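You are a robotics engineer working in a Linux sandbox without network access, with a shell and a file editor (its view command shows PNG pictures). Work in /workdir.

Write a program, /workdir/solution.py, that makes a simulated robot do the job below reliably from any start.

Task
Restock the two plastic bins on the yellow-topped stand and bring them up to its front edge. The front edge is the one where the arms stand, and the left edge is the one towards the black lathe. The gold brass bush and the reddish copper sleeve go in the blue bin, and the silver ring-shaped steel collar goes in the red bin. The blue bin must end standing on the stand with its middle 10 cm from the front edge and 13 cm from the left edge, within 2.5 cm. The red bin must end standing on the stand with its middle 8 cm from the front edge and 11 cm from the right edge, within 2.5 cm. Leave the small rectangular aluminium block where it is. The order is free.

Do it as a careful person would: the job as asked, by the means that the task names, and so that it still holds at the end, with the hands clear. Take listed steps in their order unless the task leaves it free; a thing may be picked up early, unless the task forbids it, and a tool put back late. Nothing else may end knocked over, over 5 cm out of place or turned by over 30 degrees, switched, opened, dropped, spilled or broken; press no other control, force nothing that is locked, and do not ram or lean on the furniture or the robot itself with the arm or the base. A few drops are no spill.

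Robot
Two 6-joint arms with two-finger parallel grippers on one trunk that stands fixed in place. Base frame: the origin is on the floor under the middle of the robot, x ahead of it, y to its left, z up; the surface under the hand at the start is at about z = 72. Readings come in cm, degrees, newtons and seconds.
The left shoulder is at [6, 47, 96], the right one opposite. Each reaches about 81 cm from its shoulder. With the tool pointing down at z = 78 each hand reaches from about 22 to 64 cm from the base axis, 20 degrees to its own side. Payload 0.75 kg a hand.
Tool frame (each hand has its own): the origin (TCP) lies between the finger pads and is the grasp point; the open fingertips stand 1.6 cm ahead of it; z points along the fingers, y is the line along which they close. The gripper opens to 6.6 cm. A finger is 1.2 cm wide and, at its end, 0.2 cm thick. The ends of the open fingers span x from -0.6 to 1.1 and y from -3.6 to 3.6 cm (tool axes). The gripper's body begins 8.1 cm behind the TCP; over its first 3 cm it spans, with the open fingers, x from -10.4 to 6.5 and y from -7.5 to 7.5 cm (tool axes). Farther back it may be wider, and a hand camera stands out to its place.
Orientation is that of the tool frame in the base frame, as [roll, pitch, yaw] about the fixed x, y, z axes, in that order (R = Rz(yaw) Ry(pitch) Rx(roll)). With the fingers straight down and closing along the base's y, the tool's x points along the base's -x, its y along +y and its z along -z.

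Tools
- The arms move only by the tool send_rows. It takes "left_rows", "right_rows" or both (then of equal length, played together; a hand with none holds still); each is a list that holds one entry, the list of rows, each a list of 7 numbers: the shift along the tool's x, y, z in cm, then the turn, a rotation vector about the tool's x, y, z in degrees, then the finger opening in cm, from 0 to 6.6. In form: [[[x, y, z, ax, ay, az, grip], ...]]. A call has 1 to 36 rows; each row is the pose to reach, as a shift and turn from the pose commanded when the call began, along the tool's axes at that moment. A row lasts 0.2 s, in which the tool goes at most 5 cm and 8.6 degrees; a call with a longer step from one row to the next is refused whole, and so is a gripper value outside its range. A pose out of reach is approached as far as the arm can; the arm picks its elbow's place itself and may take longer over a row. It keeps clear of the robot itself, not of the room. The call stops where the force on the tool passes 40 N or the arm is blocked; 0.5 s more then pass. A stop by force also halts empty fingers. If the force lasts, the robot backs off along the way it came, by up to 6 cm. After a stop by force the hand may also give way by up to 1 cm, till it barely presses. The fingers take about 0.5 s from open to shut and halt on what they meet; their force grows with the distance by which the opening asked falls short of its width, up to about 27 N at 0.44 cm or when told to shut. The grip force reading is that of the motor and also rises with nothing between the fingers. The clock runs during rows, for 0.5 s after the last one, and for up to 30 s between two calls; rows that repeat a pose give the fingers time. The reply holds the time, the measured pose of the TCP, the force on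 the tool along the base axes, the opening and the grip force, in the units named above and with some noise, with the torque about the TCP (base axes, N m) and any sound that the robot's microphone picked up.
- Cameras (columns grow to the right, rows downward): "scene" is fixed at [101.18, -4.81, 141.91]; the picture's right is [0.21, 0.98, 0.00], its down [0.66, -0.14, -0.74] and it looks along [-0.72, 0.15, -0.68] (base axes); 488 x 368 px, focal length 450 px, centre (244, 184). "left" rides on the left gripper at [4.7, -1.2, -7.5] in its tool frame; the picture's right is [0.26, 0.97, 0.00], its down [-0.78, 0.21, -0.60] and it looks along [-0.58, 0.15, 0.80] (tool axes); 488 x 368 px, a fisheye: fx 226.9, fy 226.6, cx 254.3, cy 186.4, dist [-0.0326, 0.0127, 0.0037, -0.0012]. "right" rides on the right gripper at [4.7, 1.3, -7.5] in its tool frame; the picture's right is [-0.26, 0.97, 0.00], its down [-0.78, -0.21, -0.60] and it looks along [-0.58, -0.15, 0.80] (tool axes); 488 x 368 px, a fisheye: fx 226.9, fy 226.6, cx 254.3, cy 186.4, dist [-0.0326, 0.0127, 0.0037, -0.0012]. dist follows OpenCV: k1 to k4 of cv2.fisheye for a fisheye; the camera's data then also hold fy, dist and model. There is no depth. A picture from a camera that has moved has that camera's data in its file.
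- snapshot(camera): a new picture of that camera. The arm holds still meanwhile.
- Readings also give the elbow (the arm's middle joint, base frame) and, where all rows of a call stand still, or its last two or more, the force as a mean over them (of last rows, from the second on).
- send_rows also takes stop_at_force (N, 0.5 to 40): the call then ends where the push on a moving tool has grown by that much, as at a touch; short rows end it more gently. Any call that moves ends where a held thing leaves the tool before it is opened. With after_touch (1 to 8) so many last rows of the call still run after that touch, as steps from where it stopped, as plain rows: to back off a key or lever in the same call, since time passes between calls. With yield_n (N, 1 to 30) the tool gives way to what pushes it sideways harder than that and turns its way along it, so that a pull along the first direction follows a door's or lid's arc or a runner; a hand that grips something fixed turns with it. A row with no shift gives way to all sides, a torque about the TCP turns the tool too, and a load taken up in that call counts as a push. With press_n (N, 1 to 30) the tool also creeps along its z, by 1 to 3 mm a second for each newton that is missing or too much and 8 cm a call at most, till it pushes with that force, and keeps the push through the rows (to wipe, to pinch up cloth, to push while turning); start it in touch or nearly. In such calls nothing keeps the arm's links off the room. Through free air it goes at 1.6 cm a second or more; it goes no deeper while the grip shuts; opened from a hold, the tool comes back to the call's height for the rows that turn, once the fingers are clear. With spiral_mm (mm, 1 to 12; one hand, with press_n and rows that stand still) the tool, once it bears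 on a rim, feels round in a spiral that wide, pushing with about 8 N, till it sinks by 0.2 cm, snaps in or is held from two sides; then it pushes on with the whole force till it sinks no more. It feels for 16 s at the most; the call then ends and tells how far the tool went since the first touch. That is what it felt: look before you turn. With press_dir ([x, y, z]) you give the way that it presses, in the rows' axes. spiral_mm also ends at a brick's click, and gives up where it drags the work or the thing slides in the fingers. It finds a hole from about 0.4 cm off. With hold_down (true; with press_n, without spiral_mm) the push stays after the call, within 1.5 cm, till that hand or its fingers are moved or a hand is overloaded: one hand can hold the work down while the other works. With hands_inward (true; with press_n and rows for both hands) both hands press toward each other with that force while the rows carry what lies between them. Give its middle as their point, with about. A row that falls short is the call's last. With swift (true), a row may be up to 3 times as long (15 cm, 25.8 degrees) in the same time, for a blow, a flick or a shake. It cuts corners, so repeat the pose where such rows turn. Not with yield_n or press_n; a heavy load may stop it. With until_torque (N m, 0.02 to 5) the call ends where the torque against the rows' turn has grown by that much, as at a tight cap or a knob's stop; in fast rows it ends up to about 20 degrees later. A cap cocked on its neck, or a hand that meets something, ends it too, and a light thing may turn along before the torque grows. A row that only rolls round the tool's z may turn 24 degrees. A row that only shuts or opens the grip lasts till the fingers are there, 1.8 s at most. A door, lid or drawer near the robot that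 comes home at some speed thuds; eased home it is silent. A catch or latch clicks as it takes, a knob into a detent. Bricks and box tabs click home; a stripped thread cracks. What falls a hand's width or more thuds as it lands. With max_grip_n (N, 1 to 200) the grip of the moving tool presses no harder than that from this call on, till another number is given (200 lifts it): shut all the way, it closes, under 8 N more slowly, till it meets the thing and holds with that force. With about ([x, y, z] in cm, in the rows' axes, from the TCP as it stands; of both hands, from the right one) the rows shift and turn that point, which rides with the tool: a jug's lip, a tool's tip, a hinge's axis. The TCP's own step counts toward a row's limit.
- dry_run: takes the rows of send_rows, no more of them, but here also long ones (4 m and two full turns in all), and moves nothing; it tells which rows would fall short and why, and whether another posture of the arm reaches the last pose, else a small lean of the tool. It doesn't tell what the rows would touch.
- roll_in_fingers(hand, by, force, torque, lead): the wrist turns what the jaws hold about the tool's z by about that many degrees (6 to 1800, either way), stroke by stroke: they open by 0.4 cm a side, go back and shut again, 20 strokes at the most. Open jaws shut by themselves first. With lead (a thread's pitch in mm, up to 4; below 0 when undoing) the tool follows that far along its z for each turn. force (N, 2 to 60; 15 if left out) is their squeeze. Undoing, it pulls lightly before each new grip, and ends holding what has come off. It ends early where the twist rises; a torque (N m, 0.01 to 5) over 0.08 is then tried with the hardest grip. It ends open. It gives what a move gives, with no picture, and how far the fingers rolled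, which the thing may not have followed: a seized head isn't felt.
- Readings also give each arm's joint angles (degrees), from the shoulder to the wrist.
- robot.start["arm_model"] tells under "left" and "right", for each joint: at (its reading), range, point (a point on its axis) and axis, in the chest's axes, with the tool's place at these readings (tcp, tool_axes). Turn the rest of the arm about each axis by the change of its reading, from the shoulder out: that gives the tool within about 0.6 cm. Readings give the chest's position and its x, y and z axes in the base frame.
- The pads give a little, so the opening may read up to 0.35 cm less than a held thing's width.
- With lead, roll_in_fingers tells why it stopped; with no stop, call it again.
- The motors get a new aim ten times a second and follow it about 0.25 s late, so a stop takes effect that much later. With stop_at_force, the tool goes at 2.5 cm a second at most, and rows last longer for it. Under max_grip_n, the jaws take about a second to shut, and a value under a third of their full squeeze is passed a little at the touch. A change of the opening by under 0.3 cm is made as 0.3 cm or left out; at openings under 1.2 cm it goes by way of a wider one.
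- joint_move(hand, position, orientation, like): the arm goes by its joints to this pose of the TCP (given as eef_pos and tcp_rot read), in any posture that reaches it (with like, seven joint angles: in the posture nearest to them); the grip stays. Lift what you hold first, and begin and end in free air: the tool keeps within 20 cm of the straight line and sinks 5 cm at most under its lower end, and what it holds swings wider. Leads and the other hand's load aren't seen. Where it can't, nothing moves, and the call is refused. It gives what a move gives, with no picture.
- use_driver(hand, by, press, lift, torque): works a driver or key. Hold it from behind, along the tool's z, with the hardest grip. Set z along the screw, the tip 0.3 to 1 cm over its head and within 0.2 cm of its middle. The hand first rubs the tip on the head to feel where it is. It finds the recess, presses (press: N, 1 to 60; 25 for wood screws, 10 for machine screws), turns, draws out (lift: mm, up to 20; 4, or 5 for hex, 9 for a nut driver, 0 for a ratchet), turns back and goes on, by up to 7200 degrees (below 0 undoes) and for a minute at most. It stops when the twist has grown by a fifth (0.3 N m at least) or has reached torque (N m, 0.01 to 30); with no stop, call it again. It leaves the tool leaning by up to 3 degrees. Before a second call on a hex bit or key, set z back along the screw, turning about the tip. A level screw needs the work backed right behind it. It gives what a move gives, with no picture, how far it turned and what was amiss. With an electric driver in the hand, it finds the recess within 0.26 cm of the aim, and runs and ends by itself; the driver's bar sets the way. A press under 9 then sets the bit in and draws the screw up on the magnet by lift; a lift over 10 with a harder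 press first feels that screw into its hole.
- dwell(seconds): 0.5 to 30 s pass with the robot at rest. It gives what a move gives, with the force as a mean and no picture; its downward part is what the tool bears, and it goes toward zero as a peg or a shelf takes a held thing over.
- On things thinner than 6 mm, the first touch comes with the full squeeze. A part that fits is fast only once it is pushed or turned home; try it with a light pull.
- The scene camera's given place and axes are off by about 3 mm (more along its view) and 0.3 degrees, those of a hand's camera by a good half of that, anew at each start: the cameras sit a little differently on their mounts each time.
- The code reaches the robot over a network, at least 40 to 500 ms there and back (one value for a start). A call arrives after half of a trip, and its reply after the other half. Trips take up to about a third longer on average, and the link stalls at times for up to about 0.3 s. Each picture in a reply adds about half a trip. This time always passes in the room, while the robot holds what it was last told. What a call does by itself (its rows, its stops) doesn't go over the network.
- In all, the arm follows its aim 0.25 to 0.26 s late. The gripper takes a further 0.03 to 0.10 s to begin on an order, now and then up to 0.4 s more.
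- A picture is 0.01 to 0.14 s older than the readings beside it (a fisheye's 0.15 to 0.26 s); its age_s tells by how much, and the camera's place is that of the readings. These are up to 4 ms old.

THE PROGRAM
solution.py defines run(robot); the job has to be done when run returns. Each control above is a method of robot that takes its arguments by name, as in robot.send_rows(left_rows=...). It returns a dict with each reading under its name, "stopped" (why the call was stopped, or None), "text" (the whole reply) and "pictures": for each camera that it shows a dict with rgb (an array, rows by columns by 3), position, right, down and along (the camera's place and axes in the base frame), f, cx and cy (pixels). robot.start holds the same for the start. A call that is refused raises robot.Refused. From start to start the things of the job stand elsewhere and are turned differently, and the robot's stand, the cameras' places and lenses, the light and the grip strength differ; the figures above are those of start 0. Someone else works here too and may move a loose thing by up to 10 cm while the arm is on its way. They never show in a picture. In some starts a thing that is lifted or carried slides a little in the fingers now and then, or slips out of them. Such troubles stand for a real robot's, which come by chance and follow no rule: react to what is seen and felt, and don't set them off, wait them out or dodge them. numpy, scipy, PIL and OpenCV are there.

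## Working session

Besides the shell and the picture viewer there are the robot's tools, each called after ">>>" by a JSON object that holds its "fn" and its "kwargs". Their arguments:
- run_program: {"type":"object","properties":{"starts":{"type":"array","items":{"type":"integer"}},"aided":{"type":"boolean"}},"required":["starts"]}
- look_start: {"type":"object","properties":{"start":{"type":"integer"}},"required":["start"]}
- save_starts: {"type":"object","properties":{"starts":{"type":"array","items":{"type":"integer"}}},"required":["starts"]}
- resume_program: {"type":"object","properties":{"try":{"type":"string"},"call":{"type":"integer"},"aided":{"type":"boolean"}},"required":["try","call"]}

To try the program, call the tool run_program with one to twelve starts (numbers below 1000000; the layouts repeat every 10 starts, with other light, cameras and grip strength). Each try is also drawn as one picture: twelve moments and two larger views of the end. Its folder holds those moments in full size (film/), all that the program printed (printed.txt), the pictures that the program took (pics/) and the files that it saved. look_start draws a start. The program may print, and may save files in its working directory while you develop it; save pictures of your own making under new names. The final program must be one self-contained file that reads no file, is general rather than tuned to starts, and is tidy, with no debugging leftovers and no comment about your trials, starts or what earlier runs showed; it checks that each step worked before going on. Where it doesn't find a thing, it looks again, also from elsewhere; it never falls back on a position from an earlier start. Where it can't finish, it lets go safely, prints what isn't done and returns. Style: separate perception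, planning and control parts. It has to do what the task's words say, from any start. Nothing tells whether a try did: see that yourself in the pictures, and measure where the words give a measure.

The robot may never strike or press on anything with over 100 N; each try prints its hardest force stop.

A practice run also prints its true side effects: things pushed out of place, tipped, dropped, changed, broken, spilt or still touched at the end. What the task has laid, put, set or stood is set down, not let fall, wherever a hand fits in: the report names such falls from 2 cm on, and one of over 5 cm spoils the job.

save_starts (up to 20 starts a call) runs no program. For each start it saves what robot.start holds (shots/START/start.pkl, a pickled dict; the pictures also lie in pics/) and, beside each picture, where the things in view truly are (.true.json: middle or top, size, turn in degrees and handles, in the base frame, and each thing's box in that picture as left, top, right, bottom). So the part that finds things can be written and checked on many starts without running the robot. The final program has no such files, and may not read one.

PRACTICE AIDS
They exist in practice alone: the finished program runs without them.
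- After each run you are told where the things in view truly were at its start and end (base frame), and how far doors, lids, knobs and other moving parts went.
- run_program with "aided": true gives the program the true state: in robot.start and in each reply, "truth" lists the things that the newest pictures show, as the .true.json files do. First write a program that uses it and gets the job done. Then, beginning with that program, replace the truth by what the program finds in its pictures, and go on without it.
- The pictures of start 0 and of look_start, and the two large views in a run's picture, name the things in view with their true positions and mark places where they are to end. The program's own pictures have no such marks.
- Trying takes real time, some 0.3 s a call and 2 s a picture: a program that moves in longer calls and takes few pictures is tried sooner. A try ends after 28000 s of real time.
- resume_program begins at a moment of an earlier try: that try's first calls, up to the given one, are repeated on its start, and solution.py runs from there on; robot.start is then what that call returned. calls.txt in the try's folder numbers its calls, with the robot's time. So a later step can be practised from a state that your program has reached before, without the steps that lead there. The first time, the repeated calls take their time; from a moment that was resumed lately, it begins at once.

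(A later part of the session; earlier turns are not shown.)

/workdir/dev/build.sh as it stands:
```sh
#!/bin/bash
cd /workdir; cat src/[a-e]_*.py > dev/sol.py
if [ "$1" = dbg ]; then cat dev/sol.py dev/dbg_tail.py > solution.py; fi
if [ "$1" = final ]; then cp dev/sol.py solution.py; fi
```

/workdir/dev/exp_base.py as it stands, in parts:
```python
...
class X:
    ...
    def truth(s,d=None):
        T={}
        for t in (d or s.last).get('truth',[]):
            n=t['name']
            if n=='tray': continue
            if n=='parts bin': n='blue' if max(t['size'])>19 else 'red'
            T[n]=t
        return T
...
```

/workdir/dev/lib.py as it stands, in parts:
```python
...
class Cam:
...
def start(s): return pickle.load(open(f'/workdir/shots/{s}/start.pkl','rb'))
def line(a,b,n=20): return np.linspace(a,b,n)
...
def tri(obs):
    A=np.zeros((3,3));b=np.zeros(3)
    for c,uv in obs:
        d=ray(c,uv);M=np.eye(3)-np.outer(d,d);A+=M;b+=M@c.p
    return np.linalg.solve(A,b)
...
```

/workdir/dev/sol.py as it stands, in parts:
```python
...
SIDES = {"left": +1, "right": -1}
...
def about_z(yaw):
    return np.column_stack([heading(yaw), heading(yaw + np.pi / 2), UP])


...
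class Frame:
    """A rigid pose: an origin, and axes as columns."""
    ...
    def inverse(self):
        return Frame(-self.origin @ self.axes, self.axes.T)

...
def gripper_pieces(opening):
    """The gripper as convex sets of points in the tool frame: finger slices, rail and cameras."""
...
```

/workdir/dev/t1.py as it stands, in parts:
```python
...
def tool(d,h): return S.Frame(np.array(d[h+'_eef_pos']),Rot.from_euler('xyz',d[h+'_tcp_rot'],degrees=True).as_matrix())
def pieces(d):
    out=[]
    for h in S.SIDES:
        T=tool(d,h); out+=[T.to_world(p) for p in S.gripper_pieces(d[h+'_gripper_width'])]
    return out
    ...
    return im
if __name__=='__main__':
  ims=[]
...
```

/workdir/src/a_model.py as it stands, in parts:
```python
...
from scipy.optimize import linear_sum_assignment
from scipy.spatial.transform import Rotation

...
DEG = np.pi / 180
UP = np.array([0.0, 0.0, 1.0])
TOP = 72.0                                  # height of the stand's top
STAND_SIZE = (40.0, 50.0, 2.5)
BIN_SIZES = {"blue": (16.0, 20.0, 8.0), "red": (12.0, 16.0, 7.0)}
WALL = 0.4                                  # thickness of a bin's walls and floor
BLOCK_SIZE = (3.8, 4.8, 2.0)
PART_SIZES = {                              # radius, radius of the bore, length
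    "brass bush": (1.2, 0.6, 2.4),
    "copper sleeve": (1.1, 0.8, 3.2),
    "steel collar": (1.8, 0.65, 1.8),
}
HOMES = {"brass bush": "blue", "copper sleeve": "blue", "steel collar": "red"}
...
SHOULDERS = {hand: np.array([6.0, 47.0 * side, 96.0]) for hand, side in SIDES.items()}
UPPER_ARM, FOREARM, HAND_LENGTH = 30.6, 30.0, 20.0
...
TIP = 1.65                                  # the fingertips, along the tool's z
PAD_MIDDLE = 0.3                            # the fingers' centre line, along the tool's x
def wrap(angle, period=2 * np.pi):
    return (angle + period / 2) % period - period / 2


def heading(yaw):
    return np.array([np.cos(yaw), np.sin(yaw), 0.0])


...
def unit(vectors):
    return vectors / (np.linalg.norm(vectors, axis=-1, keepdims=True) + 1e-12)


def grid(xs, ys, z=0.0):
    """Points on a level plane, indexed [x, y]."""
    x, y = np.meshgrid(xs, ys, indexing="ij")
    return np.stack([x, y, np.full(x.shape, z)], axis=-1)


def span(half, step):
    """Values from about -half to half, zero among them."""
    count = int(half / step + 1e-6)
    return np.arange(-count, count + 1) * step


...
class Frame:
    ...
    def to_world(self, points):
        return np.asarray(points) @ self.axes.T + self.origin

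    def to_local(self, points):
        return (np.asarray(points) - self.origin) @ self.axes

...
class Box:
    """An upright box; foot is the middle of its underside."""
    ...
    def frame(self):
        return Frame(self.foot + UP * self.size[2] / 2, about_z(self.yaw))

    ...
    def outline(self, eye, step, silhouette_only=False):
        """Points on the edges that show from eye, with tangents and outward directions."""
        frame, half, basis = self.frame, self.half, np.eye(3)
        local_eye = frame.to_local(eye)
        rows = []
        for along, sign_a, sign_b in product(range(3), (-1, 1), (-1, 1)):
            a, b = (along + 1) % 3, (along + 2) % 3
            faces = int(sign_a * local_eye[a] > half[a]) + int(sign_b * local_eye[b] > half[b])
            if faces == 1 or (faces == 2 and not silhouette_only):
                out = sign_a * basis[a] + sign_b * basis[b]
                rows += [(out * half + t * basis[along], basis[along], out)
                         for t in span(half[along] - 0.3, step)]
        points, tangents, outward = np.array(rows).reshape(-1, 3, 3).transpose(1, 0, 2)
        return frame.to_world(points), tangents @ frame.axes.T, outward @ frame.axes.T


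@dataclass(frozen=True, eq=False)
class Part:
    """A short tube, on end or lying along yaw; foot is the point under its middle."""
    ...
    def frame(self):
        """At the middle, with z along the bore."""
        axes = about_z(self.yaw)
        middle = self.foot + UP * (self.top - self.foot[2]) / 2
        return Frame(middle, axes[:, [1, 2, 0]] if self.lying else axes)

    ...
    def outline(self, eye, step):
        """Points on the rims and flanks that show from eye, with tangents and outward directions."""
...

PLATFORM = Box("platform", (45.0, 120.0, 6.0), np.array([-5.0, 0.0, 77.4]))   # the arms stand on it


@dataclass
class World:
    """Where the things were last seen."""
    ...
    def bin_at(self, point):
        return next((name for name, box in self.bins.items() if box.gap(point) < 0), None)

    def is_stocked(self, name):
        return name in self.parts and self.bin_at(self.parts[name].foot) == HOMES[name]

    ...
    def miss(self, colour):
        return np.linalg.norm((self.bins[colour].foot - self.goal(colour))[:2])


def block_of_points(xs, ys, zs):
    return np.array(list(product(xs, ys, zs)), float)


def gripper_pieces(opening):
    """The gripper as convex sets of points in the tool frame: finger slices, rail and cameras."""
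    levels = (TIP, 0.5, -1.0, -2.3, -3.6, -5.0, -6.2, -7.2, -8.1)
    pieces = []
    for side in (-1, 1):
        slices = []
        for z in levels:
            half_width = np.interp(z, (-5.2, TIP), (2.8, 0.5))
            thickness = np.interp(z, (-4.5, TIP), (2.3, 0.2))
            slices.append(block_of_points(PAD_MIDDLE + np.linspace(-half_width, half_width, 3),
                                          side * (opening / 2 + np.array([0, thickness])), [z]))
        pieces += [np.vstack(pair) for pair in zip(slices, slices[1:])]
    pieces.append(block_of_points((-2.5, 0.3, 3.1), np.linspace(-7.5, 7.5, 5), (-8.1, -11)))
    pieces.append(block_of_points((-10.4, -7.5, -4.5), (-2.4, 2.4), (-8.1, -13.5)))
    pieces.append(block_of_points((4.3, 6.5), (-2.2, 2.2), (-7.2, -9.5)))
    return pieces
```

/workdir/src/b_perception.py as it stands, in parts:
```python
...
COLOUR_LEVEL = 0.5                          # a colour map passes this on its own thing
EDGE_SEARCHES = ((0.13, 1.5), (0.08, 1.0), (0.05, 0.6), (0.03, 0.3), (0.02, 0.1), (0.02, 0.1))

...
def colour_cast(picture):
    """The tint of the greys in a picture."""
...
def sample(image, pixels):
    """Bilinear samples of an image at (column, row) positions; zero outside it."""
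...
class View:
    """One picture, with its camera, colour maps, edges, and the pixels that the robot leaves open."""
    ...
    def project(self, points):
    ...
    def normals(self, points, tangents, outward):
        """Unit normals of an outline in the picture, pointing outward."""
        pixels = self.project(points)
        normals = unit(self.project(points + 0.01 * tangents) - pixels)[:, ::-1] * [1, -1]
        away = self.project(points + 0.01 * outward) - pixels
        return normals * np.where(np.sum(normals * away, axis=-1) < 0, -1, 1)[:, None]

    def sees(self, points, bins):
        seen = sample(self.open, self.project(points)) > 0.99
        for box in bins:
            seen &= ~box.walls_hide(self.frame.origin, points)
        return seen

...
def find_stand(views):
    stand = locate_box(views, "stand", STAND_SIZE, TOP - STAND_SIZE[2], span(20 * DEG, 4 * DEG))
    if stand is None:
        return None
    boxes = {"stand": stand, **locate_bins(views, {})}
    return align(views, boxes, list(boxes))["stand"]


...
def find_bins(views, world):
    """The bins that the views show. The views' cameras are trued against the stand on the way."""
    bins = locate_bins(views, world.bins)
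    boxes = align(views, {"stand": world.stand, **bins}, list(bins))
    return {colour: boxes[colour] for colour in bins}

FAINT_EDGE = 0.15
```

View /workdir/v/a.png

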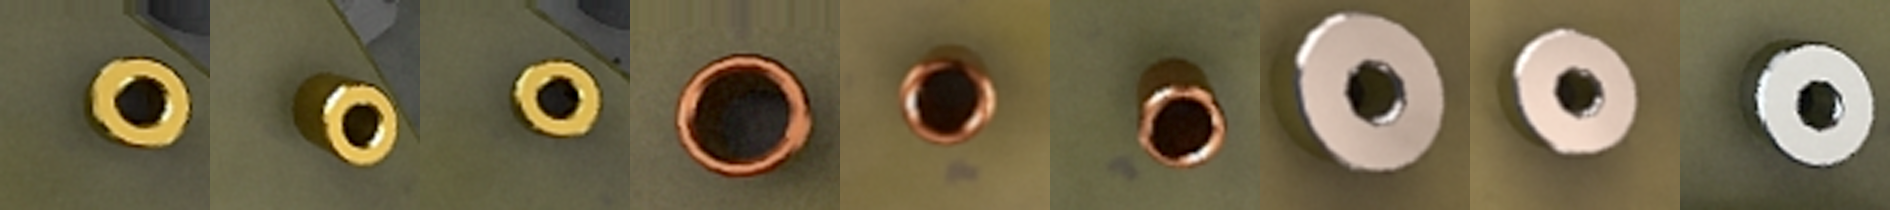

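```bash
cd /workdir; python3 - <<'E'
import re
p='src/a_model.py'; s=open(p).read()
s=s.replace('(40.0, 50.0, 2.5)','(40.0, 50.0, 2.2)').replace('(1.2, 0.6, 2.4)','(1.2, 0.62, 2.4)').replace('(1.1, 0.8, 3.2)','(1.1, 0.82, 3.2)').replace('(1.8, 0.65, 1.8)','(1.8, 0.68, 1.8)')
old=s[s.index("        rows = []\n        for end, ring in"):s.index("\n\nPLATFORM")]
new='''        rows = []
        for end, ring in product((-1, 1), (radius, bore)):
            angles = np.linspace(-np.pi, np.pi, int(2 * np.pi * ring / step), endpoint=False)
            if end * local_eye[2] < length / 2:
                angles = angles[(np.abs(angles) < graze) & (ring == radius)]
            out = heading(facing + angles)
            rows.append([ring * out + UP * end * length / 2, heading(facing + angles + np.pi / 2), out])
        for angle in (facing - graze, facing + graze) if graze > 0 else ():
            flank = radius * heading(angle) + UP * span(length / 2 - 0.2, step)[:, None]
            rows.append(np.broadcast_arrays(flank, UP, heading(angle)))
        points, tangents, outward = np.concatenate(rows, axis=1)
        return frame.to_world(points), tangents @ frame.axes.T, outward @ frame.axes.T
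'''
s=s.replace(old,new)
s=s.replace("return np.array([np.cos(yaw), np.sin(yaw), 0.0])","return np.stack([np.cos(yaw), np.sin(yaw), np.zeros(np.shape(yaw))], axis=-1)")
old=s[s.index("            half_width = np.interp"):s.index("        pieces += [np.vstack")]
new='''            across = np.array([-1.0, 0.0, 1.0])
            pad = across * np.interp(z, (-5.2, TIP), (2.7, 0.5))
            back = across * np.interp(z, (-5.2, -3.6, TIP), (2.7, 1.8, 0.5))
            thickness = np.interp(z, (-4.5, TIP), (2.3, 0.2))
            slices.append(np.vstack([
                block_of_points(PAD_MIDDLE + pad, [side * opening / 2], [z]),
                block_of_points(PAD_MIDDLE + back, [side * (opening / 2 + thickness)], [z])]))
'''
s=s.replace(old,new)
s=s.replace("    pieces.append(block_of_points((-2.5, 0.3, 3.1), np.linspace(-7.5, 7.5, 5), (-8.1, -11)))\n","    pieces += [block_of_points((-2.5, 0.3, 3.1), (y - 1.5, y + 1.5), (-8.1, -11)) for y in span(6, 3)]\n")
open(p,'w').write(s)
p='src/b_perception.py'; s=open(p).read()
s=s.replace("\nFAINT_EDGE = 0.15\n",'''

# ---- The parts and the block ------------------------------------------------

class OutlineJudge:
    """Tells how well a small thing's outline lies on the edges that one view shows."""

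    def __init__(self, view, world):
        self.view, self.bins = view, list(world.bins.values())
        floors = [replace(box, size=(box.size[0] - 2 * WALL, box.size[1] - 2 * WALL, WALL))
                  for box in self.bins]
        self.free = view.open.copy()
        for box in [world.stand, *self.bins, *floors]:
            points = box.outline(view.frame.origin, 0.2)[0]
            points = points[view.sees(points + 0.3 * unit(view.frame.origin - points), self.bins)]
            for pixel, scale in zip(view.project(points).astype(int), view.scale(points)):
                cv2.circle(self.free, pixel.tolist(), int(2 + 0.15 * scale), 0, -1)

    def edges_near(self, point):
        scale = self.view.scale(point)
        return self.view.edges(0.7 if scale < 9 else 1.1 if scale < 16 else 1.7)

    def shows(self, points):
        return self.view.sees(points, self.bins) & (sample(self.free, self.view.project(points)) > 0.5)

    def unrest(self, cells, spread):
        """How much edges of all directions gather round each cell, and how well it is seen."""
        shown = self.shows(cells).astype(np.float32)
        below = np.append(self.view.frame.origin[:2], TOP)
        edges = sample(self.edges_near(below), self.view.project(cells)) * shown[..., None]
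        strength = cv2.GaussianBlur(np.linalg.norm(edges, axis=-1), (0, 0), spread)
        one_way = np.linalg.norm(cv2.GaussianBlur(edges, (0, 0), spread), axis=-1)
        return strength - one_way, cv2.GaussianBlur(shown, (0, 0), spread)

    def match(self, thing, shifts):
        """For each shift of the thing, the matched share of its outline; and the share in view."""
        view = self.view
        points, tangents, outward = thing.outline(view.frame.origin, 0.25)
        seen = view.sees(points, self.bins)
        if not seen.any():
            return np.zeros(shifts.shape[:-1]), np.zeros(shifts.shape[:-1])
        points = points[seen]
        nx, ny = view.normals(points, tangents[seen], outward[seen]).T
        pixels = view.project(points)
        slopes = np.array([view.project(points + 0.1 * axis) - pixels for axis in np.eye(3)]) / 0.1
        moved = (pixels + np.tensordot(shifts, slopes, axes=1)).astype(np.float32)
        edges, free = sample(self.edges_near(thing.foot), moved), sample(self.free, moved)
        agreement = edges[..., 0] * (nx * nx - ny * ny) + edges[..., 1] * 2 * nx * ny
        return (agreement * free).sum(axis=-1) / len(seen), free.sum(axis=-1) / len(seen)


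def settle(judges, thing, reach, step, rise=0.0):
    """Shifts a thing, by reach sideways and rise upward at most, to its best match; returns (score, thing)."""
    shifts = np.stack([grid(span(reach, step), span(reach, step), z) for z in span(rise, step)])
    matched, seen, heaviest = 0.0, 0.0, 0.0
    for judge in judges:
        weight = judge.view.scale(thing.foot)
        match, share = judge.match(thing, shifts)
        matched, seen, heaviest = matched + weight * match, seen + weight * share, max(heaviest, weight)
    scores = matched / (seen + 0.25 * heaviest)
    best = np.unravel_index(scores.argmax(), scores.shape)
    return scores[best], replace(thing, foot=thing.foot + shifts[best])


def best_fit(judges, name, foot, reach):
    """The best pose of the named small thing near foot, as (score, thing)."""
    yaws = np.arange(8) * np.pi / 8
    if name == "block":
        kinds = [[Box(name, BLOCK_SIZE, foot, yaw) for yaw in yaws]]
    else:
        kinds = [[Part(name, foot)], [Part(name, foot, yaw, lying=True) for yaw in yaws]]
    fits = []
    for guesses, handicap in zip(kinds, (0.0, LYING_HANDICAP)):
        _, thing = max((settle(judges, guess, reach, 0.2) for guess in guesses), key=lambda fit: fit[0])
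        for turn in span(10 * DEG, 5 * DEG) if len(guesses) > 1 else [0.0]:
            score, tuned = settle(judges, replace(thing, yaw=thing.yaw + turn), 0.3, 0.06)
            fits.append((score - handicap, tuned))
    return max(fits, key=lambda fit: fit[0])


def resting_height(world, point):
    return TOP + (WALL if world.bin_at(point) else 0.0)


def likely_spots(judges, world):
    """Places on the stand and in the bins where something small seems to be."""
    step = 0.25
    half = world.stand.half
    cells = world.stand.frame.to_world(grid(span(half[0] + 2, step), span(half[1] + 2, step), half[2] + 2))
    unrest, shown = np.sum([judge.unrest(cells, 1.2 / step) for judge in judges], axis=0)
    unrest /= shown + 0.3
    peaks = (unrest == ndimage.maximum_filter(unrest, int(2.5 / step))) & (unrest > 0.02)
    spots = cells[peaks][np.argsort(-unrest[peaks])[:8]]
    return [np.append(spot[:2], resting_height(world, spot)) for spot in spots]


def find_small_things(views, world):
    """The parts and the block that the views show, by name, as (score, thing)."""
    judges = [OutlineJudge(view, world) for view in views]
    names = [*PART_SIZES, "block"]
    fits = [[best_fit(judges, name, spot, 2.0) for name in names] for spot in likely_spots(judges, world)]
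    return fits
''')
s=s.replace("EDGE_SEARCHES =","FAINT_EDGE = 0.15\nLYING_HANDICAP = 0.03\nEDGE_SEARCHES =")
open(p,'w').write(s)
E
dev/build.sh; cat > dev/t2.py <<'E'
import sys; sys.path.insert(0,'/workdir/dev')
from t1 import *
N=['brass bush','copper sleeve','steel collar','aluminium block']
for s in range(20):
    d=start(s); T={**truth((s+10)%20),**truth(s)}
    V=[S.View(p,S.colour_cast(p),pieces(d)) for c,p in d['pictures'].items()]
    W=S.World(stand=S.find_stand(V)); W.bins=S.find_bins(V,W); t0=time.time()
    fits=S.find_small_things(V,W); o=[]
    rel=lambda p:W.stand.frame.to_local(p)[:2]+T['yellow stand top']['top'][:2]
    for f in fits:
        sc=[a for a,b in f]; k=int(np.argmax(sc)); p=rel(f[k][1].foot)
        e,n=min((np.linalg.norm(p-T[n]['centre'][:2]),n) for n in N if n in T)
        o.append((n[:2] if e<2.5 else '--')+('' if e>2.5 else ('' if N[k]==n else '!!')+('L!' if getattr(f[k][1],'lying',0) else '')+'(%.1f)'%e)+'/'.join('%02d'%(100*a) for a in (sc if e<2.5 else [max(sc)])))
    print(s,'%.1f'%(time.time()-t0),*o)
E
python3 dev/t2.py
```

```text
0 1.3 br(0.1)40/25/17/13 st(0.1)19/24/36/17 co(0.1)30/31/17/12 al(0.1)15/19/17/42 --21 al(0.1)20/18/17/42 al(0.1)22/22/17/42 al(0.1)15/18/17/42
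1 1.2 br(0.1)50/40/20/15 st(0.0)23/24/51/22 co(0.1)37/38/19/10 al(0.2)16/23/22/46 al(0.2)22/22/22/45 al(0.2)17/23/22/45 --15 --13
2 1.3 br(0.1)55/48/20/13 co(0.1)30/38/16/08 st(0.0)27/25/61/20 --30 al!!L!(1.5)30/29/21/29 al(0.1)29/30/26/57 --08 --13
3 1.3 br(0.1)49/34/21/11 co(0.1)36/43/24/15 st(0.1)22/22/55/17 --25 al(0.2)23/25/17/57 al(0.2)23/25/17/57 --08 al(0.2)16/12/14/41
4 1.3 st(0.1)23/24/45/19 co(0.2)24/31/15/11 br(0.3)30/25/16/11 al(0.3)23/22/17/42 al(0.3)17/17/15/42 al(0.2)12/17/16/40 --15 --14
5 1.3 br(0.1)52/36/16/13 co(0.1)43/47/20/14 st(0.1)27/26/55/18 al(0.1)20/22/16/55 --18 al(0.1)12/23/17/56 --10 --20
6 1.3 br(0.1)55/41/19/12 st(0.1)26/31/63/20 co(0.0)34/41/18/10 al(0.3)26/04/16/46 al(0.3)26/25/16/46 --13 --22 --05
7 1.1 st(0.1)26/24/56/21 br(0.1)50/38/18/13 al(0.3)15/24/14/46 co!!(0.5)27/25/17/18 al(0.4)10/24/17/43 --18 --44 --07
8 1.2 st(0.1)24/24/54/18 br(0.0)49/34/20/13 co(0.0)30/40/23/13 --31 al(0.4)21/29/20/36 --12 --16 --09
9 1.1 br(0.1)55/42/20/17 co(0.0)30/40/19/14 st(0.1)14/18/23/11 st(0.1)14/18/23/14 --43 --12 al(0.1)32/32/35/62 --10
10 1.2 br(0.1)55/35/24/17 st(0.1)24/28/58/21 co(0.1)36/42/25/14 al(0.7)32/32/25/36 --16 --18 al(0.2)36/35/30/48 --10
11 1.2 st(0.2)23/21/53/24 br(0.1)48/33/19/13 co(0.1)37/40/21/11 al(0.5)20/19/13/33 al(0.1)20/18/16/49 al!!L!(1.6)20/19/13/19 al(0.2)20/21/16/49 --20
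12 1.2 br(0.1)56/46/23/13 st(0.0)27/25/60/21 co(0.1)31/41/17/10 --13 al(0.5)17/19/14/30 al(0.1)23/16/17/53 al(0.1)23/20/17/53 --12
13 1.3 br(0.1)58/40/18/13 co(0.0)36/41/28/14 st(0.0)23/24/54/16 --21 al(0.1)19/24/18/46 al(0.1)14/16/16/46 --18 --13
14 1.2 br(0.1)53/36/20/14 st(0.3)24/22/38/17 co(0.4)28/36/23/09 al(0.4)30/32/24/43 al(0.4)24/32/24/43 --23 --14 --15
15 1.4 br(0.1)40/36/18/12 st(0.1)25/26/50/20 co(0.1)38/42/18/10 al(0.2)32/31/30/48 al(0.4)25/23/20/42 --13 --20 --15
16 1.4 br(0.1)31/27/13/10 co(0.1)26/32/15/12 st(0.1)22/30/49/22 --31 al(0.2)13/18/15/44 al(0.6)23/26/18/32 al(0.2)23/26/17/44 --16
17 1.3 br(0.2)45/29/18/15 st(0.3)23/29/47/20 co(0.2)33/33/26/21 --22 --13 --20 --26 --16
18 1.3 br(0.0)58/43/18/11 st(0.1)27/24/59/19 co(0.1)33/44/18/10 al!!L!(1.0)34/34/23/29 al(0.3)23/20/15/48 al(0.2)23/20/15/53 al!!L!(0.9)34/34/26/29 --08
19 1.4 br(0.1)45/39/24/14 st(0.2)26/30/52/22 co(0.1)35/35/21/13 --31 al(0.1)25/20/21/51 al(0.3)31/29/27/44 al(0.1)25/24/21/51 --13
```

```bash
cd /workdir; cat > /tmp/t.py <<'E'
import sys; sys.path.insert(0,'dev')
from t1 import *
def rc(s):
    c=Cam(start(s)['pictures']['scene']); c.p=c.p-np.r_[truth(s)['yellow stand top']['top'][:2],0]; return c
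for n,a,b in [('wheel',(772,245),(810,148)),('bedcorner',(618,235),(646,112)),('basecorner',(594,303),(606,203))]: print(n,tri([(rc(8),np.array(a)/2),(rc(6),np.array(b)/2)]))
d=start(3); res=[]
from itertools import product
cells=S.grid(S.span(19,1),S.span(24,1),74)
for h,side in S.SIDES.items():
  res=[]
  for op in (6.6,0):
    T=tool(d,h); v=S.View(d['pictures'][h],np.ones(3),[T.to_world(p) for p in S.gripper_pieces(op)]); mount=T.inverse()@v.frame
    for x,y,z,yaw,lean in product((-12,-9,-6,-3,0),(16,19,22),(108,),(0,30,45,60,75,90,105),(-20,-10,0)):
        R=S.about_z(-side*yaw*S.DEG)@Rot.from_euler('y',-lean,degrees=True).as_matrix()@np.diag([-1,1,-1])
        v.frame=S.Frame(np.array([x,y*side,z]),R)@mount; m=v.sees(cells,[])
        res.append((round(m[cells[...,1]*side>-3].mean()+0.3*m.mean(),3),round(m[cells[...,1]*side>-3].mean(),3),round(m.mean(),2),op,x,y,z,yaw,lean))
  res.sort(reverse=True); print(np.array(res[:4]+[r for r in res if r[3]==0][:3]+[r for r in res if r[-1]==0][:3]))
E
python3 /tmp/t.py
```

```text
wheel [ 12.63  68.10  70.10]
bedcorner [-15.03  67.51  67.45]
basecorner [-13.11  46.63  64.07]
[[  1.25   0.99   0.88   6.60  -6.00  16.00 108.00 105.00   0.00]
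 [  1.25   0.99   0.85   6.60  -9.00  16.00 108.00 105.00   0.00]
 [  1.24   0.97   0.90   6.60  -3.00  16.00 108.00 105.00   0.00]
 [  1.24   0.99   0.82   6.60 -12.00  16.00 108.00 105.00   0.00]
 [  1.10   0.93   0.58   0.00 -12.00  16.00 108.00 105.00   0.00]
 [  1.08   0.92   0.56   0.00  -9.00  16.00 108.00 105.00   0.00]
 [  1.07   0.91   0.54   0.00  -6.00  16.00 108.00 105.00   0.00]
 [  1.25   0.99   0.88   6.60  -6.00  16.00 108.00 105.00   0.00]
 [  1.25   0.99   0.85   6.60  -9.00  16.00 108.00 105.00   0.00]
 [  1.24   0.97   0.90   6.60  -3.00  16.00 108.00 105.00   0.00]]
[[  1.25   0.99   0.88   6.60  -6.00  16.00 108.00 105.00   0.00]
 [  1.25   0.99   0.85   6.60  -9.00  16.00 108.00 105.00   0.00]
 [  1.24   0.99   0.82   6.60 -12.00  16.00 108.00 105.00   0.00]
 [  1.23   0.96   0.89   6.60  -3.00  16.00 108.00 105.00   0.00]
 [  1.11   0.94   0.59   0.00 -12.00  16.00 108.00 105.00   0.00]
 [  1.10   0.93   0.57   0.00  -9.00  16.00 108.00 105.00   0.00]
 [  1.09   0.93   0.55   0.00  -6.00  16.00 108.00 105.00   0.00]
 [  1.25   0.99   0.88   6.60  -6.00  16.00 108.00 105.00   0.00]
 [  1.25   0.99   0.85   6.60  -9.00  16.00 108.00 105.00   0.00]
 [  1.24   0.99   0.82   6.60 -12.00  16.00 108.00 105.00   0.00]]
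```

```bash
cd /workdir; cat > src/c_planning.py <<'E'


# =============================================================================
# Planning
# =============================================================================

STRETCH = 58.2                              # farthest planned distance from shoulder to wrist
YAW_RANGE = 120 * DEG                       # of a hand, either way from its middle heading
TIP_HEIGHT = 0.45                           # of the fingertips over the surface when gripping a part
RIM_DEPTH = 1.9                             # of the grasp point under a bin's rim
WALL_OPENING = 3.0
OVERHANG = 3.6                              # how far a bin may pass the stand's edge on its way
NEAR_ENOUGH = 1.2                           # of a bin to its goal
CELL = np.array([1.0, 1.5])                 # grid on which the bins' moves are planned
BLOCKED = 1e4


@dataclass(frozen=True, eq=False)
class Pose:
    """A downward tool pose: the fingers close across the heading yaw and lean towards it."""
    point: np.ndarray
    yaw: float
    lean: float = 0.0

    @property
    def frame(self):
        c, s = np.cos(self.lean), np.sin(self.lean)
        return Frame(self.point, about_z(self.yaw) @ [[-c, 0, s], [0, 1, 0], [-s, 0, -c]])

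    def shifted(self, shift):
        return replace(self, point=self.point + shift)

    def at_height(self, z):
        return replace(self, point=np.append(self.point[:2], z))


@dataclass(frozen=True)
class Grasp:
    hand: str
    pose: Pose
    opening: float
    cost: float


@dataclass(frozen=True)
class PartMove:
    """Put a part in its bin or, as a relay, where the other hand can take it."""
    name: str
    grasp: Grasp
    relay: bool = False


@dataclass(frozen=True)
class BinMove:
    """Take a bin by a wall, square it to yaw and carry its foot along path, lift above the stand."""
    colour: str
    grasp: Grasp
    path: np.ndarray
    yaw: float
    lift: float
    moves_left: int


def other_hand(hand):
    return "left" if hand == "right" else "right"


def middle_heading(hand):
    return -SIDES[hand] * 45 * DEG


def hand_yaws(hand, yaw, period):
    """The headings within the wrist's range that equal yaw up to multiples of period."""
    turns = wrap(yaw - middle_heading(hand), period) + span(2 * np.pi, period)
    return middle_heading(hand) + turns[np.abs(turns) <= YAW_RANGE]


def wrist_twist(hand, pose):
    dx, dy, _ = pose.point - SHOULDERS[hand]
    return abs(wrap(pose.yaw - np.arctan2(dy, dx)))


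def spare_reach(hand, pose, shifts=0.0):
    wrist = pose.frame.to_world([0, 0, -HAND_LENGTH]) + shifts
    return STRETCH - np.linalg.norm(wrist - SHOULDERS[hand], axis=-1)


def gripper_points(pose, opening, shifts=np.zeros(3)):
    points = np.unique(np.vstack(gripper_pieces(opening)), axis=0)
    return pose.frame.to_world(points[points[:, 2] > -9]) + shifts[..., None, :]


def clearance(points, things, inside=None):
    """Least distance of a set of points from things; in the bin named inside, from its walls."""
    least = np.full(points.shape[:-2], 10.0)
    for thing in things:
        gap = -thing.gap(points) - WALL if thing.name == inside else thing.gap(points)
        above = points[..., 2] - thing.top + (0.6 if thing.name in BIN_SIZES else 0.0)
        least = np.minimum(least, np.maximum(gap, above).min(axis=-1))
    return least


def obstacles(world, *but):
    things = [PLATFORM, world.block, *world.bins.values(), *world.parts.values()]
    return [thing for thing in things if thing is not None and thing.name not in but]


def shortfall(value, wanted):
    return np.maximum(wanted - value, 0)


def cheapest_route(toll, cell, start, end):
    """A few straight legs between two cells of a grid of tolls per cm, as a list of cells."""
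    allowed = toll < BLOCKED
    allowed[start] = allowed[end] = True
    nodes = np.argwhere(allowed)
    legs = nodes[None] - nodes[:, None]
    costs = np.zeros(legs.shape[:2])
    shares = np.linspace(0, 1, 30)
    for share in shares:
        costs += sample(toll.astype(np.float32), (nodes[:, None] + share * legs)[..., ::-1] + 0.5)
    costs = costs / len(shares) * np.linalg.norm(legs * cell, axis=-1) + 2.0
    first, last = (np.flatnonzero((nodes == node).all(axis=1))[0] for node in (start, end))
    _, towards_end = dijkstra(costs, indices=last, return_predecessors=True)
    route = [first]
    while route[-1] != last:
        route.append(towards_end[route[-1]])
    return [tuple(node) for node in nodes[route]]


# ---- Where the hands look from ----------------------------------------------

def within_reach(hand, pose):
    towards_shoulder = unit(SHOULDERS[hand] - pose.frame.to_world([0, 0, -HAND_LENGTH]))
    return pose.shifted(towards_shoulder * shortfall(spare_reach(hand, pose), 2.0))


def parking_pose(hand):
    return Pose(np.array([28.0, 40.0 * SIDES[hand], 110.0]), middle_heading(hand))


def survey_pose(hand, stand, attempt):
    """A place high over the stand; each attempt looks from another one."""
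    ahead, aside, height, turn = ((-5, 17, 36, 105), (9, 13, 26, 10), (-12, 12, 28, 0))[attempt % 3]
    side = SIDES[hand]
    point = stand.frame.to_world([ahead, side * aside, stand.half[2] + height])
    return within_reach(hand, Pose(point, -side * turn * DEG))


def inspection_pose(box):
    """A hand and a place from which its camera sees the whole floor of a bin."""
    hand = min(SIDES, key=lambda name: np.linalg.norm(box.foot - SHOULDERS[name]))
    yaw = middle_heading(hand)
    return hand, within_reach(hand, Pose(box.foot + 21 * UP, yaw))


# ---- Parts ------------------------------------------------------------------

def grasp_pose(part, yaw, lean):
    """The pose that has the part's middle on the fingers' centre line, the tips just off the surface."""
    turned = Pose(np.zeros(3), yaw, lean).frame
    tip_height = TIP_HEIGHT + 0.5 * abs(np.sin(lean)) + 0.2 * (part.top - part.foot[2] - 1.8) * (not part.lying)
    middle = part.frame.origin
    back = (middle[2] - part.foot[2] - tip_height) / np.cos(lean)
    return Pose(middle - turned.to_world([PAD_MIDDLE, 0, TIP - back]), yaw, lean)


def grip_width(part, yaw):
    across_ends = part.lying and abs(wrap(yaw - part.yaw, np.pi)) > 45 * DEG
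    return part.length if across_ends else 2 * part.radius


def plan_grasp(world, name, hand, but=(), near=None):
    """The roomiest and most upright grasp of a part, if possible like the pose near; or None."""
    part = world.parts[name]
    things, inside = obstacles(world, name, *but), world.bin_at(part.foot)
    yaws = hand_yaws(hand, part.yaw, np.pi / 2) if part.lying else hand_yaws(hand, world.stand.yaw, 15 * DEG)
    grasps = []
    for yaw, lean in product(yaws, span(32 * DEG, 8 * DEG)):
        pose, width = grasp_pose(part, yaw, lean), grip_width(part, yaw)
        spare = spare_reach(hand, pose)
        for slack in (2.6, 1.8, 1.0) if spare > 0 else ():
            room = min(clearance(gripper_points(pose, width + slack), things, inside), 0.7 * slack)
            cost = (abs(lean) / (16 * DEG) + 0.2 * wrist_twist(hand, pose) + 2 * shortfall(room, 1.8) ** 2
                    + 0.15 * shortfall(spare, 2.0) + (width != 2 * part.radius))
            if near is not None:
                cost += abs(yaw - near.yaw) + 3 * abs(lean - near.lean)
            if room > 0.1:
                grasps.append(Grasp(hand, pose, width + slack, cost))
    return min(grasps, key=lambda grasp: grasp.cost, default=None)


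def release_opening(width):
    return width + 0.9


def berths(world, name, hand, box):
    """For each heading, the pose over a bin's middle, shifts from there, and the room that each has."""
    part = Part(name, box.foot + WALL * UP)
    contents = [other for other in world.parts.values() if other.name != name and box.gap(other.foot) < 0]
    shifts = grid(span(box.half[0] - 3.2, 0.6), span(box.half[1] - 3.2, 0.6)).reshape(-1, 3) @ box.frame.axes.T
    for yaw in hand_yaws(hand, box.yaw, 22.5 * DEG):
        pose = grasp_pose(part, yaw, 0.0)
        points = gripper_points(pose, release_opening(2 * part.radius), shifts)
        room = clearance(points, [PLATFORM, box, *contents], inside=box.name)
        for other in contents:
            room = np.minimum(room, other.gap(part.foot + shifts) - part.radius - 1.0)
        yield pose, shifts, room


def plan_berth(world, name, hand, least_room=1.0):
    """Where the hand sets the part down in its bin, or None if it doesn't reach in."""
    best_cost, best = BLOCKED, None
    for pose, shifts, room in berths(world, name, hand, world.bins[HOMES[name]]):
        spare = spare_reach(hand, pose, shifts)
        costs = (shortfall(room, 2.5) ** 2 + 0.2 * shortfall(spare, 2.0) + 0.2 * wrist_twist(hand, pose)
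                 + BLOCKED * ((room < least_room) | (spare < least_room - 1.0)))
        if costs.min() < best_cost:
            best_cost, best = costs.min(), pose.shifted(shifts[costs.argmin()])
    return best


def plan_rest(world, name, grasp, taker):
    """Where the grasp sets the part down on the stand, as it stood, so that the hand taker gets at it."""
    part, half = world.parts[name], world.stand.half
    spots = world.stand.frame.to_world(grid(span(half[0] - 4, 1), span(half[1] - 4, 1), half[2])).reshape(-1, 3)
    things = obstacles(world, name)
    gaps = np.min([thing.gap(spots) for thing in things], axis=0)
    costs = (shortfall(gaps, 7.0) ** 2 + shortfall(-world.stand.gap(spots), 9.0)
             + shortfall(PLATFORM.gap(spots), 11.0) + 0.02 * np.linalg.norm(spots - part.foot, axis=1)
             + 3 * shortfall(spare_reach(taker, Pose(2 * UP, 0.0), spots), 2.0))
    best_cost, best = BLOCKED, None
    for yaw in hand_yaws(grasp.hand, 0.0, 30 * DEG):
        pose, shifts = grasp_pose(part, yaw, grasp.pose.lean), spots - part.foot
        room = clearance(gripper_points(pose, grasp.opening, shifts), things)
        unfit = (room < 1.2) | (gaps < 3.5) | (spare_reach(grasp.hand, pose, shifts) < 0)
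        total = costs + wrist_twist(grasp.hand, pose) + BLOCKED * unfit
        if total.min() < best_cost:
            best_cost, best = total.min(), pose.shifted(shifts[total.argmin()])
    return best


def plan_carry(world, name, hand, start, end):
    """Waypoints for a carried part that keep it over the stand and off the wrong bin and the block."""
    half, step = world.stand.half, 2.5
    cells = world.stand.frame.to_world(grid(span(half[0], step), span(half[1], step), half[2]))
    toll = 1 + 0.2 * shortfall(-world.stand.gap(cells), 8.0)
    toll += 5 * shortfall(spare_reach(hand, Pose(UP * (start[2] - TOP), 0.0), cells), 0.0)
    for thing in obstacles(world, HOMES[name], "platform", *PART_SIZES):
        toll += shortfall(thing.gap(cells), 4.0)
    ends = [np.unravel_index(np.linalg.norm(cells - point, axis=-1).argmin(), toll.shape) for point in (start, end)]
    return [np.append(cells[cell][:2], end[2]) for cell in cheapest_route(toll, step, *ends)[1:-1]] + [end]


# ---- Bins -------------------------------------------------------------------

def wall_grasps(box):
    """The ways in which a hand can pinch one of a bin's walls."""
    for hand, quarter in product(SIDES, range(4)):
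        out, along = (heading(box.yaw + turns * np.pi / 2) for turns in (quarter, quarter + 1))
        depth, width = box.half[quarter % 2], box.half[1 - quarter % 2]
        middle = box.foot + out * (depth - WALL / 2) + UP * (box.size[2] - RIM_DEPTH)
        inward = along * np.sign(along @ (SHOULDERS[hand] - middle))
        for yaw in hand_yaws(hand, box.yaw + (quarter + 1) * np.pi / 2, np.pi):
            for lean, offset, cost in ((0, 0, 0), (12, 0, 1), (22, 0, 3), (22, width - 4.5, 7)):
                pose = Pose(middle + inward * offset, yaw, lean * DEG)
                yield Grasp(hand, pose, WALL_OPENING, 10 + cost + (depth > width))


def carried_along(pose, before, after):
    """A pose fixed to a box, after the box has moved."""
    point = (after.frame @ before.frame.inverse()).to_world(pose.point)
    return Pose(point, pose.yaw + wrap(after.yaw - before.yaw), pose.lean)


class Places:
    """The grid of places on the stand that one bin, set square, can be brought to."""

    def __init__(self, world, colour, margin, over_block):
        stand, box = world.stand, world.bins[colour]
        self.box = box
        self.square = replace(box, yaw=box.yaw - wrap(box.yaw - stand.yaw, np.pi / 2))
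        self.half, self.half_now = (np.abs(about_z(b.yaw - stand.yaw)[:2, :2]) @ box.half[:2]
                                    for b in (self.square, box))
        here = stand.frame.to_local(box.foot)[:2]
        limits = np.maximum(stand.half[:2] - self.half + OVERHANG, np.abs(here) + 0.01)
        lines = [start + span(60, step) for start, step in zip(here, CELL)]
        self.lines = [line[np.abs(line) <= limit] for line, limit in zip(lines, limits)]
        self.feet = stand.frame.to_world(grid(*self.lines, stand.half[2]))
        self.shifts = self.feet - box.foot
        self.travel = np.linalg.norm(self.shifts, axis=-1)
        self.start = self.cell_at(box.foot)
        self.goal = self.start if world.miss(colour) <= NEAR_ENOUGH else self.cell_at(world.goal(colour))
        self.fixed = [PLATFORM] + [part for part in world.parts.values() if not world.bin_at(part.foot)]
        self.passable = np.all([self._keeps(thing, 2 * margin if isinstance(thing, Part) else margin)
                                for thing in self.fixed], axis=0)
        self.restful = self.passable.copy()
        if world.block is not None:
            self.fixed.append(world.block)
            self.restful &= self._keeps(world.block, margin)
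        if not over_block:
            self.passable = self.restful

    def cell_at(self, point):
        return np.unravel_index(np.linalg.norm(self.feet - point, axis=-1).argmin(), self.feet.shape[:2])

    def gaps(self, thing):
        """The bin's distance from a thing, at each place."""
        axes = self.square.frame.axes
        offsets = np.abs((thing.foot - self.feet) @ axes)[..., :2]
        if isinstance(thing, Box):
            extent = (np.abs(axes.T @ thing.frame.axes) @ thing.half)[:2]
        else:
            extent = np.hypot(thing.radius, thing.lying * thing.length / 2)
        return (offsets - extent - self.square.half[:2]).max(axis=-1)

    def _keeps(self, thing, margin):
        """Where the bin keeps the margin from a thing, or at first at least gets no closer to it."""
        gaps = self.gaps(thing)
        return (gaps >= margin) | ((gaps >= gaps[self.start] - 0.1) & (self.travel < 12))

    def workable(self, grasp):
        """The places at which a grasp of the squared bin is in reach and clear of the fixed things."""
        cells = self.passable & (spare_reach(grasp.hand, grasp.pose, self.shifts) > 0)
        cells[cells] = clearance(gripper_points(grasp.pose, grasp.opening, self.shifts[cells]), self.fixed) > 0.8
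        return cells


class Shunter:
    """Plans how the two bins get past each other. Its arrays are indexed [blue x, blue y, red x, red y]."""

    def __init__(self, world, margin, over_block):
        self.world, self.over_block = world, over_block
        self.places = {colour: Places(world, colour, margin, over_block) for colour in BIN_SIZES}
        blue, red = self.places["blue"], self.places["red"]
        self.start = blue.start + red.start
        gaps = self._gaps("blue", np.zeros(2), blue.half)
        near_start = self.spread("blue", blue.travel) + self.spread("red", red.travel) < 12
        self.apart = (gaps >= margin) | ((gaps >= gaps[self.start] - 0.1) & near_start)
        self.restful = self.apart & self.spread("blue", blue.restful) & self.spread("red", red.restful)
        self.options = [option for colour, places in self.places.items() for grasp in wall_grasps(places.square)
                        if (option := self._option(colour, grasp))]

    @staticmethod
    def spread(colour, cells):
        return cells[:, :, None, None] if colour == "blue" else cells[None, None]

    def _other(self, colour):
        return self.places["red" if colour == "blue" else "blue"]

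    def _now(self, colour, states):
        """The cells of one bin in an array of states, with the other bin where it stands."""
        return states[:, :, self.start[2], self.start[3]] if colour == "blue" else states[self.start[:2]]

    def _gaps(self, colour, offset, half):
        """In each state, the other bin's distance from a rectangle that rides with this one."""
        own, other = self.places[colour], self._other(colour)
        extent = np.where(other.travel[..., None] < 0.1, other.half_now, other.half)
        dx, dy = (np.abs(own.lines[k][:, None] + offset[k] - other.lines[k]) - half[k] for k in (0, 1))
        gaps = np.maximum(dx[:, None, :, None] - extent[..., 0], dy[None, :, None, :] - extent[..., 1])
        return gaps if colour == "blue" else gaps.transpose(2, 3, 0, 1)

    def _option(self, colour, grasp):
        """The states in which a grasp works, and which of them one move by it joins."""
        cells = self.places[colour].workable(grasp)
        if not cells.any():
            return None
        offset = ((grasp.pose.point - self.places[colour].box.foot) @ self.world.stand.frame.axes)[:2]
        fingers = np.abs(about_z(grasp.pose.yaw - self.world.stand.yaw)[:2, :2]) @ (3.2, 4.0)
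        free = self.apart & self.spread(colour, cells) & (self._gaps(colour, offset, fingers) > 0)
        neighbours = np.zeros((3, 3, 3, 3), bool)
        neighbours[np.s_[:, :, 1, 1] if colour == "blue" else np.s_[1, 1]] = ndimage.generate_binary_structure(2, 1)
        states = np.flatnonzero(free).astype(np.int32)
        return colour, grasp, states, ndimage.label(free, neighbours)[0].ravel()[states]

    def _if_set_down(self, colour, costs):
        """The costs after setting a bin down, allowing for a miss of one cell except at its goal."""
        worst = ndimage.maximum_filter(costs, self.spread(colour, np.ones((3, 3))).shape, mode="nearest")
        return np.where(self.at_goal(colour), costs, worst)

    def at_goal(self, colour):
        cells = np.zeros(self.places[colour].travel.shape, bool)
        cells[self.places[colour].goal] = True
        return self.spread(colour, cells)

    def _costs_to_reach(self, wanted):
        """For each state, the cost of the moves that lead to a wanted one."""
        costs = np.where(wanted & self.restful, 0, BLOCKED).astype(np.int16)
        for _ in range(8):
            before = costs.copy()
            landed = {colour: self._if_set_down(colour, before).ravel() for colour in self.places}
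            for colour, grasp, states, groups in self.options:
                cheapest = np.full(groups.max(initial=0) + 1, BLOCKED, np.int16)
                np.minimum.at(cheapest, groups, landed[colour][states])
                costs.ravel()[states] = np.minimum(costs.ravel()[states], cheapest[groups] + grasp.cost)
            costs[~self.restful] = BLOCKED
            if costs[self.start] == before[self.start] < BLOCKED or np.array_equal(costs, before):
                break
        return costs

    def first_move(self, wanted):
        """The first of the cheapest moves to a wanted state, or None."""
        costs = self._costs_to_reach(wanted)
        landed = {colour: self._now(colour, self._if_set_down(colour, costs)) for colour in self.places}
        best_total, best = BLOCKED, None
        for colour, grasp, states, groups in self.options:
            labels = np.zeros(costs.shape, np.int32)
            labels.ravel()[states] = groups
            region = self._now(colour, labels) == (labels[self.start] or -1)
            totals = np.where(region & (self.places[colour].travel > 0.1), landed[colour] + grasp.cost, BLOCKED)
            if totals.min() < best_total:
                best_total, best = totals.min(), (colour, grasp, region, totals == totals.min())
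        return best and self._move(*best, moves_left=int(best_total - best[1].cost) // 10)

    def _move(self, colour, grasp, region, ends, moves_left):
        places, goal = self.places[colour], self.world.goal(colour)
        room = np.min([places.gaps(thing) for thing in (*places.fixed, self._other(colour).box)], axis=0)
        overhang = (np.abs(grid(*places.lines))[..., :2] + places.half - self.world.stand.half[:2]).max(axis=-1)
        toll = 1 + 0.5 * shortfall(np.maximum(room, 0), 4.0) ** 2 + 0.3 * np.maximum(overhang, 0)
        detour = places.travel + np.linalg.norm(places.feet - goal, axis=-1) + 2 * toll
        detour -= 2 * np.minimum(ndimage.distance_transform_edt(np.pad(ends, 1))[1:-1, 1:-1], 3)
        end = places.goal if ends[places.goal] else np.unravel_index(np.where(ends, detour, np.inf).argmin(), ends.shape)
        route = cheapest_route(np.where(region, toll, BLOCKED), CELL, places.start, end)
        path = np.array([places.feet[cell] for cell in route[1:-1]] + [goal if end == places.cell_at(goal) else places.feet[end]])
        grasp = replace(grasp, pose=carried_along(grasp.pose, places.square, places.box))
        return BinMove(colour, grasp, path, places.square.yaw, 4.2 if self.over_block else 1.5, moves_left)


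def shunters(world):
    """Planners from the most careful to the boldest; only the last ones lift a bin over the block."""
    for margin, over_block in ((1.7, False), (1.2, False), (1.5, True), (0.6, True)):
        yield Shunter(world, margin, over_block)


def stocking_states(shunter, names):
    """The states of the bins in which one hand can both take one of these parts and reach into its bin."""
    world, wanted = shunter.world, np.zeros(shunter.apart.shape, bool)
    for name, hand in product(names, SIDES):
        if plan_grasp(world, name, hand, but=BIN_SIZES) is None:
            continue
        home = shunter.places[HOMES[name]]
        cells = np.zeros(home.travel.shape, bool)
        for pose, shifts, room in berths(world, name, hand, home.box):
            cells |= (spare_reach(hand, pose, home.shifts[:, :, None] + shifts[room > 1.5]) > 0.5).any(axis=-1)
        states = shunter.spread(HOMES[name], cells)
        hemmed_in = plan_grasp(world, name, hand) is None
        for colour, places in shunter.places.items():
            stays = (places.travel < 0.1) & (not hemmed_in)
            states = states & shunter.spread(colour, stays | (places.gaps(world.parts[name]) > (5 if hemmed_in else 3)))
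        wanted |= states
    wanted[shunter.start] = False
    return wanted


# ---- The next step ----------------------------------------------------------

def plan_stocking(world):
    """The next step towards having the parts in their bins, or None."""
    names = [name for name in world.parts if not world.is_stocked(name)]
    grasps = [(name, plan_grasp(world, name, hand)) for name, hand in product(names, SIDES)]
    grasps = sorted(((name, grasp) for name, grasp in grasps if grasp), key=lambda pair: pair[1].cost)
    for name, grasp in grasps:
        if plan_berth(world, name, grasp.hand):
            return PartMove(name, grasp)
    relays = []
    for name, grasp in grasps:
        taker = other_hand(grasp.hand)
        if not plan_grasp(world, name, taker) and plan_rest(world, name, grasp, taker):
            relays.append((plan_berth(world, name, taker) is None, PartMove(name, grasp, relay=True)))
    relay = min(relays, key=lambda pair: pair[0], default=(True, None))[1]
    for shunter in shunters(world) if names else ():
        move = shunter.first_move(stocking_states(shunter, names))
        if move or relay:
            return move if move and (move.moves_left == 0 or not relay) else relay
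    return None


def plan_delivery(world):
    """The next step towards having the bins at their goals, or None."""
    if all(world.miss(colour) <= NEAR_ENOUGH for colour in world.bins):
        return None
    for shunter in shunters(world):
        move = shunter.first_move(shunter.at_goal("blue") & shunter.at_goal("red"))
        if move:
            return move
    return None
E
sed -i 's/^from scipy.spatial.transform/from scipy.sparse.csgraph import dijkstra\nfrom scipy.spatial.transform/; s/^from itertools import product/from functools import lru_cache\nfrom itertools import product/; s/^def gripper_pieces/@lru_cache\ndef gripper_pieces/' src/a_model.py
dev/build.sh; cat > dev/t3.py <<'E'
import sys; sys.path.insert(0,'/workdir/dev')
from t1 import *
from dataclasses import replace
def world_of(T):
    f=lambda t:np.r_[t['centre'][:2],72.]
    W=S.World(stand=S.Box('stand',S.STAND_SIZE,np.r_[T['yellow stand top']['top'][:2],72-S.STAND_SIZE[2]]),block=S.Box('block',S.BLOCK_SIZE,f(T['aluminium block'])))
    W.bins={c:S.Box(c,S.BIN_SIZES[c],f(T[c])) for c in S.BIN_SIZES}; W.parts={n:S.Part(n,f(T[n])) for n in S.PART_SIZES}
    return W
def sim(W,rng,noise=0.35,verbose=False):
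    out=[]
    for k in range(16):
        st=S.plan_stocking(W) or S.plan_delivery(W)
        if st is None: break
        g=st.grasp; tag=f'{g.hand[0].upper()}'+(f'~{g.pose.lean/S.DEG:.0f}' if g.pose.lean else '')
        if isinstance(st,S.PartMove):
            p=S.plan_rest(W,st.name,g,S.other_hand(g.hand)) if st.relay else S.plan_berth(W,st.name,g.hand)
            q=p.frame.to_world([.3,0,1]); W.parts[st.name]=S.Part(st.name,np.r_[q[:2]+rng.normal(0,noise/2,2),72 if st.relay else 72.4])
            out.append(f'{st.name[:2]}{">" if st.relay else ""}:{tag}'+(f'(c{g.cost:.1f})' if g.cost>1.5 else ''))
        else:
            b=W.bins[st.colour]; n=replace(b,foot=st.path[-1]+np.r_[rng.normal(0,noise,2),0],yaw=st.yaw+rng.normal(0,noise*3*S.DEG))
            for nm,p in W.parts.items():
                if b.gap(p.foot)<0: W.parts[nm]=replace(p,foot=(n.frame@b.frame.inverse()).to_world(p.foot))
            W.bins[st.colour]=n; o=b.frame.to_local(g.pose.point); e=W.stand.frame.to_local(st.path[-1])[:2]+[20,25]
            out.append(f'{st.colour.upper()}:{tag}[{o[0]:.0f},{o[1]:.0f}]'+('^' if st.lift>3 else '')+f'x{len(st.path)}->'+('G' if W.miss(st.colour)<1.2 else f'{e[0]:.0f},{e[1]:.0f}'))
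    ok=all(W.is_stocked(n) for n in S.HOMES) and all(W.miss(c)<=1.25 for c in W.bins)
    return ok,out
if __name__=='__main__':
  for s in range(10):
    t0=time.time(); ok,out=sim(world_of({**truth(s+10),**truth(s)}),np.random.default_rng(s)); print(s,ok,'%.0fs'%(time.time()-t0),*out)
E
python3 dev/t3.py
```

```text
0 True 10s st:L~16 BLUE:R[-8,0]x1->25,12 br:R~32(c7.9) BLUE:R[-8,0]x1->18,20 co:L BLUE:L[-8,0]x2->G RED:L[0,8]x7->G
1 True 8s co:L st:L BLUE:L[-8,-0]x2->18,19 br:L BLUE:L[-8,-0]x2->G BLUE:L[8,0]x1->6,40 RED:L[-6,-0]x3->G BLUE:L[8,-0]x1->G
2 True 7s br:R st:L~32(c2.0) BLUE:R[-8,0]x2->25,7 co:R~8 BLUE:R[0,-10]x3->5,35 RED:L~12[0,8]x7->G BLUE:L[8,-0]x1->G
3 True 5s br:R st:L~8 co:R~16 RED:L[0,8]x4->3,11 BLUE:R[0,-10]x8->G RED:R[6,0]x1->G
4 True 14s RED:L[-6,-0]x1->25,42 st:L~24(c1.5) BLUE:R~22[-8,0]x1->24,9 co:R~24(c1.5) BLUE:R[-8,0]x2->14,20 br:L RED:L[-6,-0]x1->3,44 BLUE:L[-0,10]x3->21,43 RED:L[0,8]x2->G BLUE:L[8,0]x2->G
5 True 11s co:R RED:L[-6,-0]x1->21,37 st:L~32(c2.2) BLUE:R[-8,0]x2->19,9 br:R~16 BLUE:R[-8,0]x1->21,15 RED:L[-6,-0]x2->3,15 BLUE:L~22[-8,-0]x2->G RED:R[6,0]x1->G
6 True 10s br:R~8 BLUE:R[-8,0]x3->22,18 co:R~32(c6.1) RED:L[-6,-0]x1->24,42 st:L~24(c1.5) RED:L~12[-0,8]x2->3,14 BLUE:R[0,-10]x3->G RED:R[6,-0]x1->G
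7 True 7s st:L BLUE:R~12[-8,-0]x3->22,20 br:L co:L~-16 BLUE:L[-0,10]x2->G RED:L~12[0,8]x5->G
8 True 11s st:L BLUE:R~12[-8,-0]x1->27,7 co:R~16 BLUE:R[-8,0]x1->19,10 br:R~32(c2.3) BLUE:L[-0,10]x1->5,36 RED:L[0,8]x3->G BLUE:L[8,-0]x1->G
9 True 6s co:R~16 st:L~-16 BLUE:R[-8,-0]x1->18,17 br:L BLUE:L[-8,-0]x2->G RED:L~12[0,8]x5->G
```

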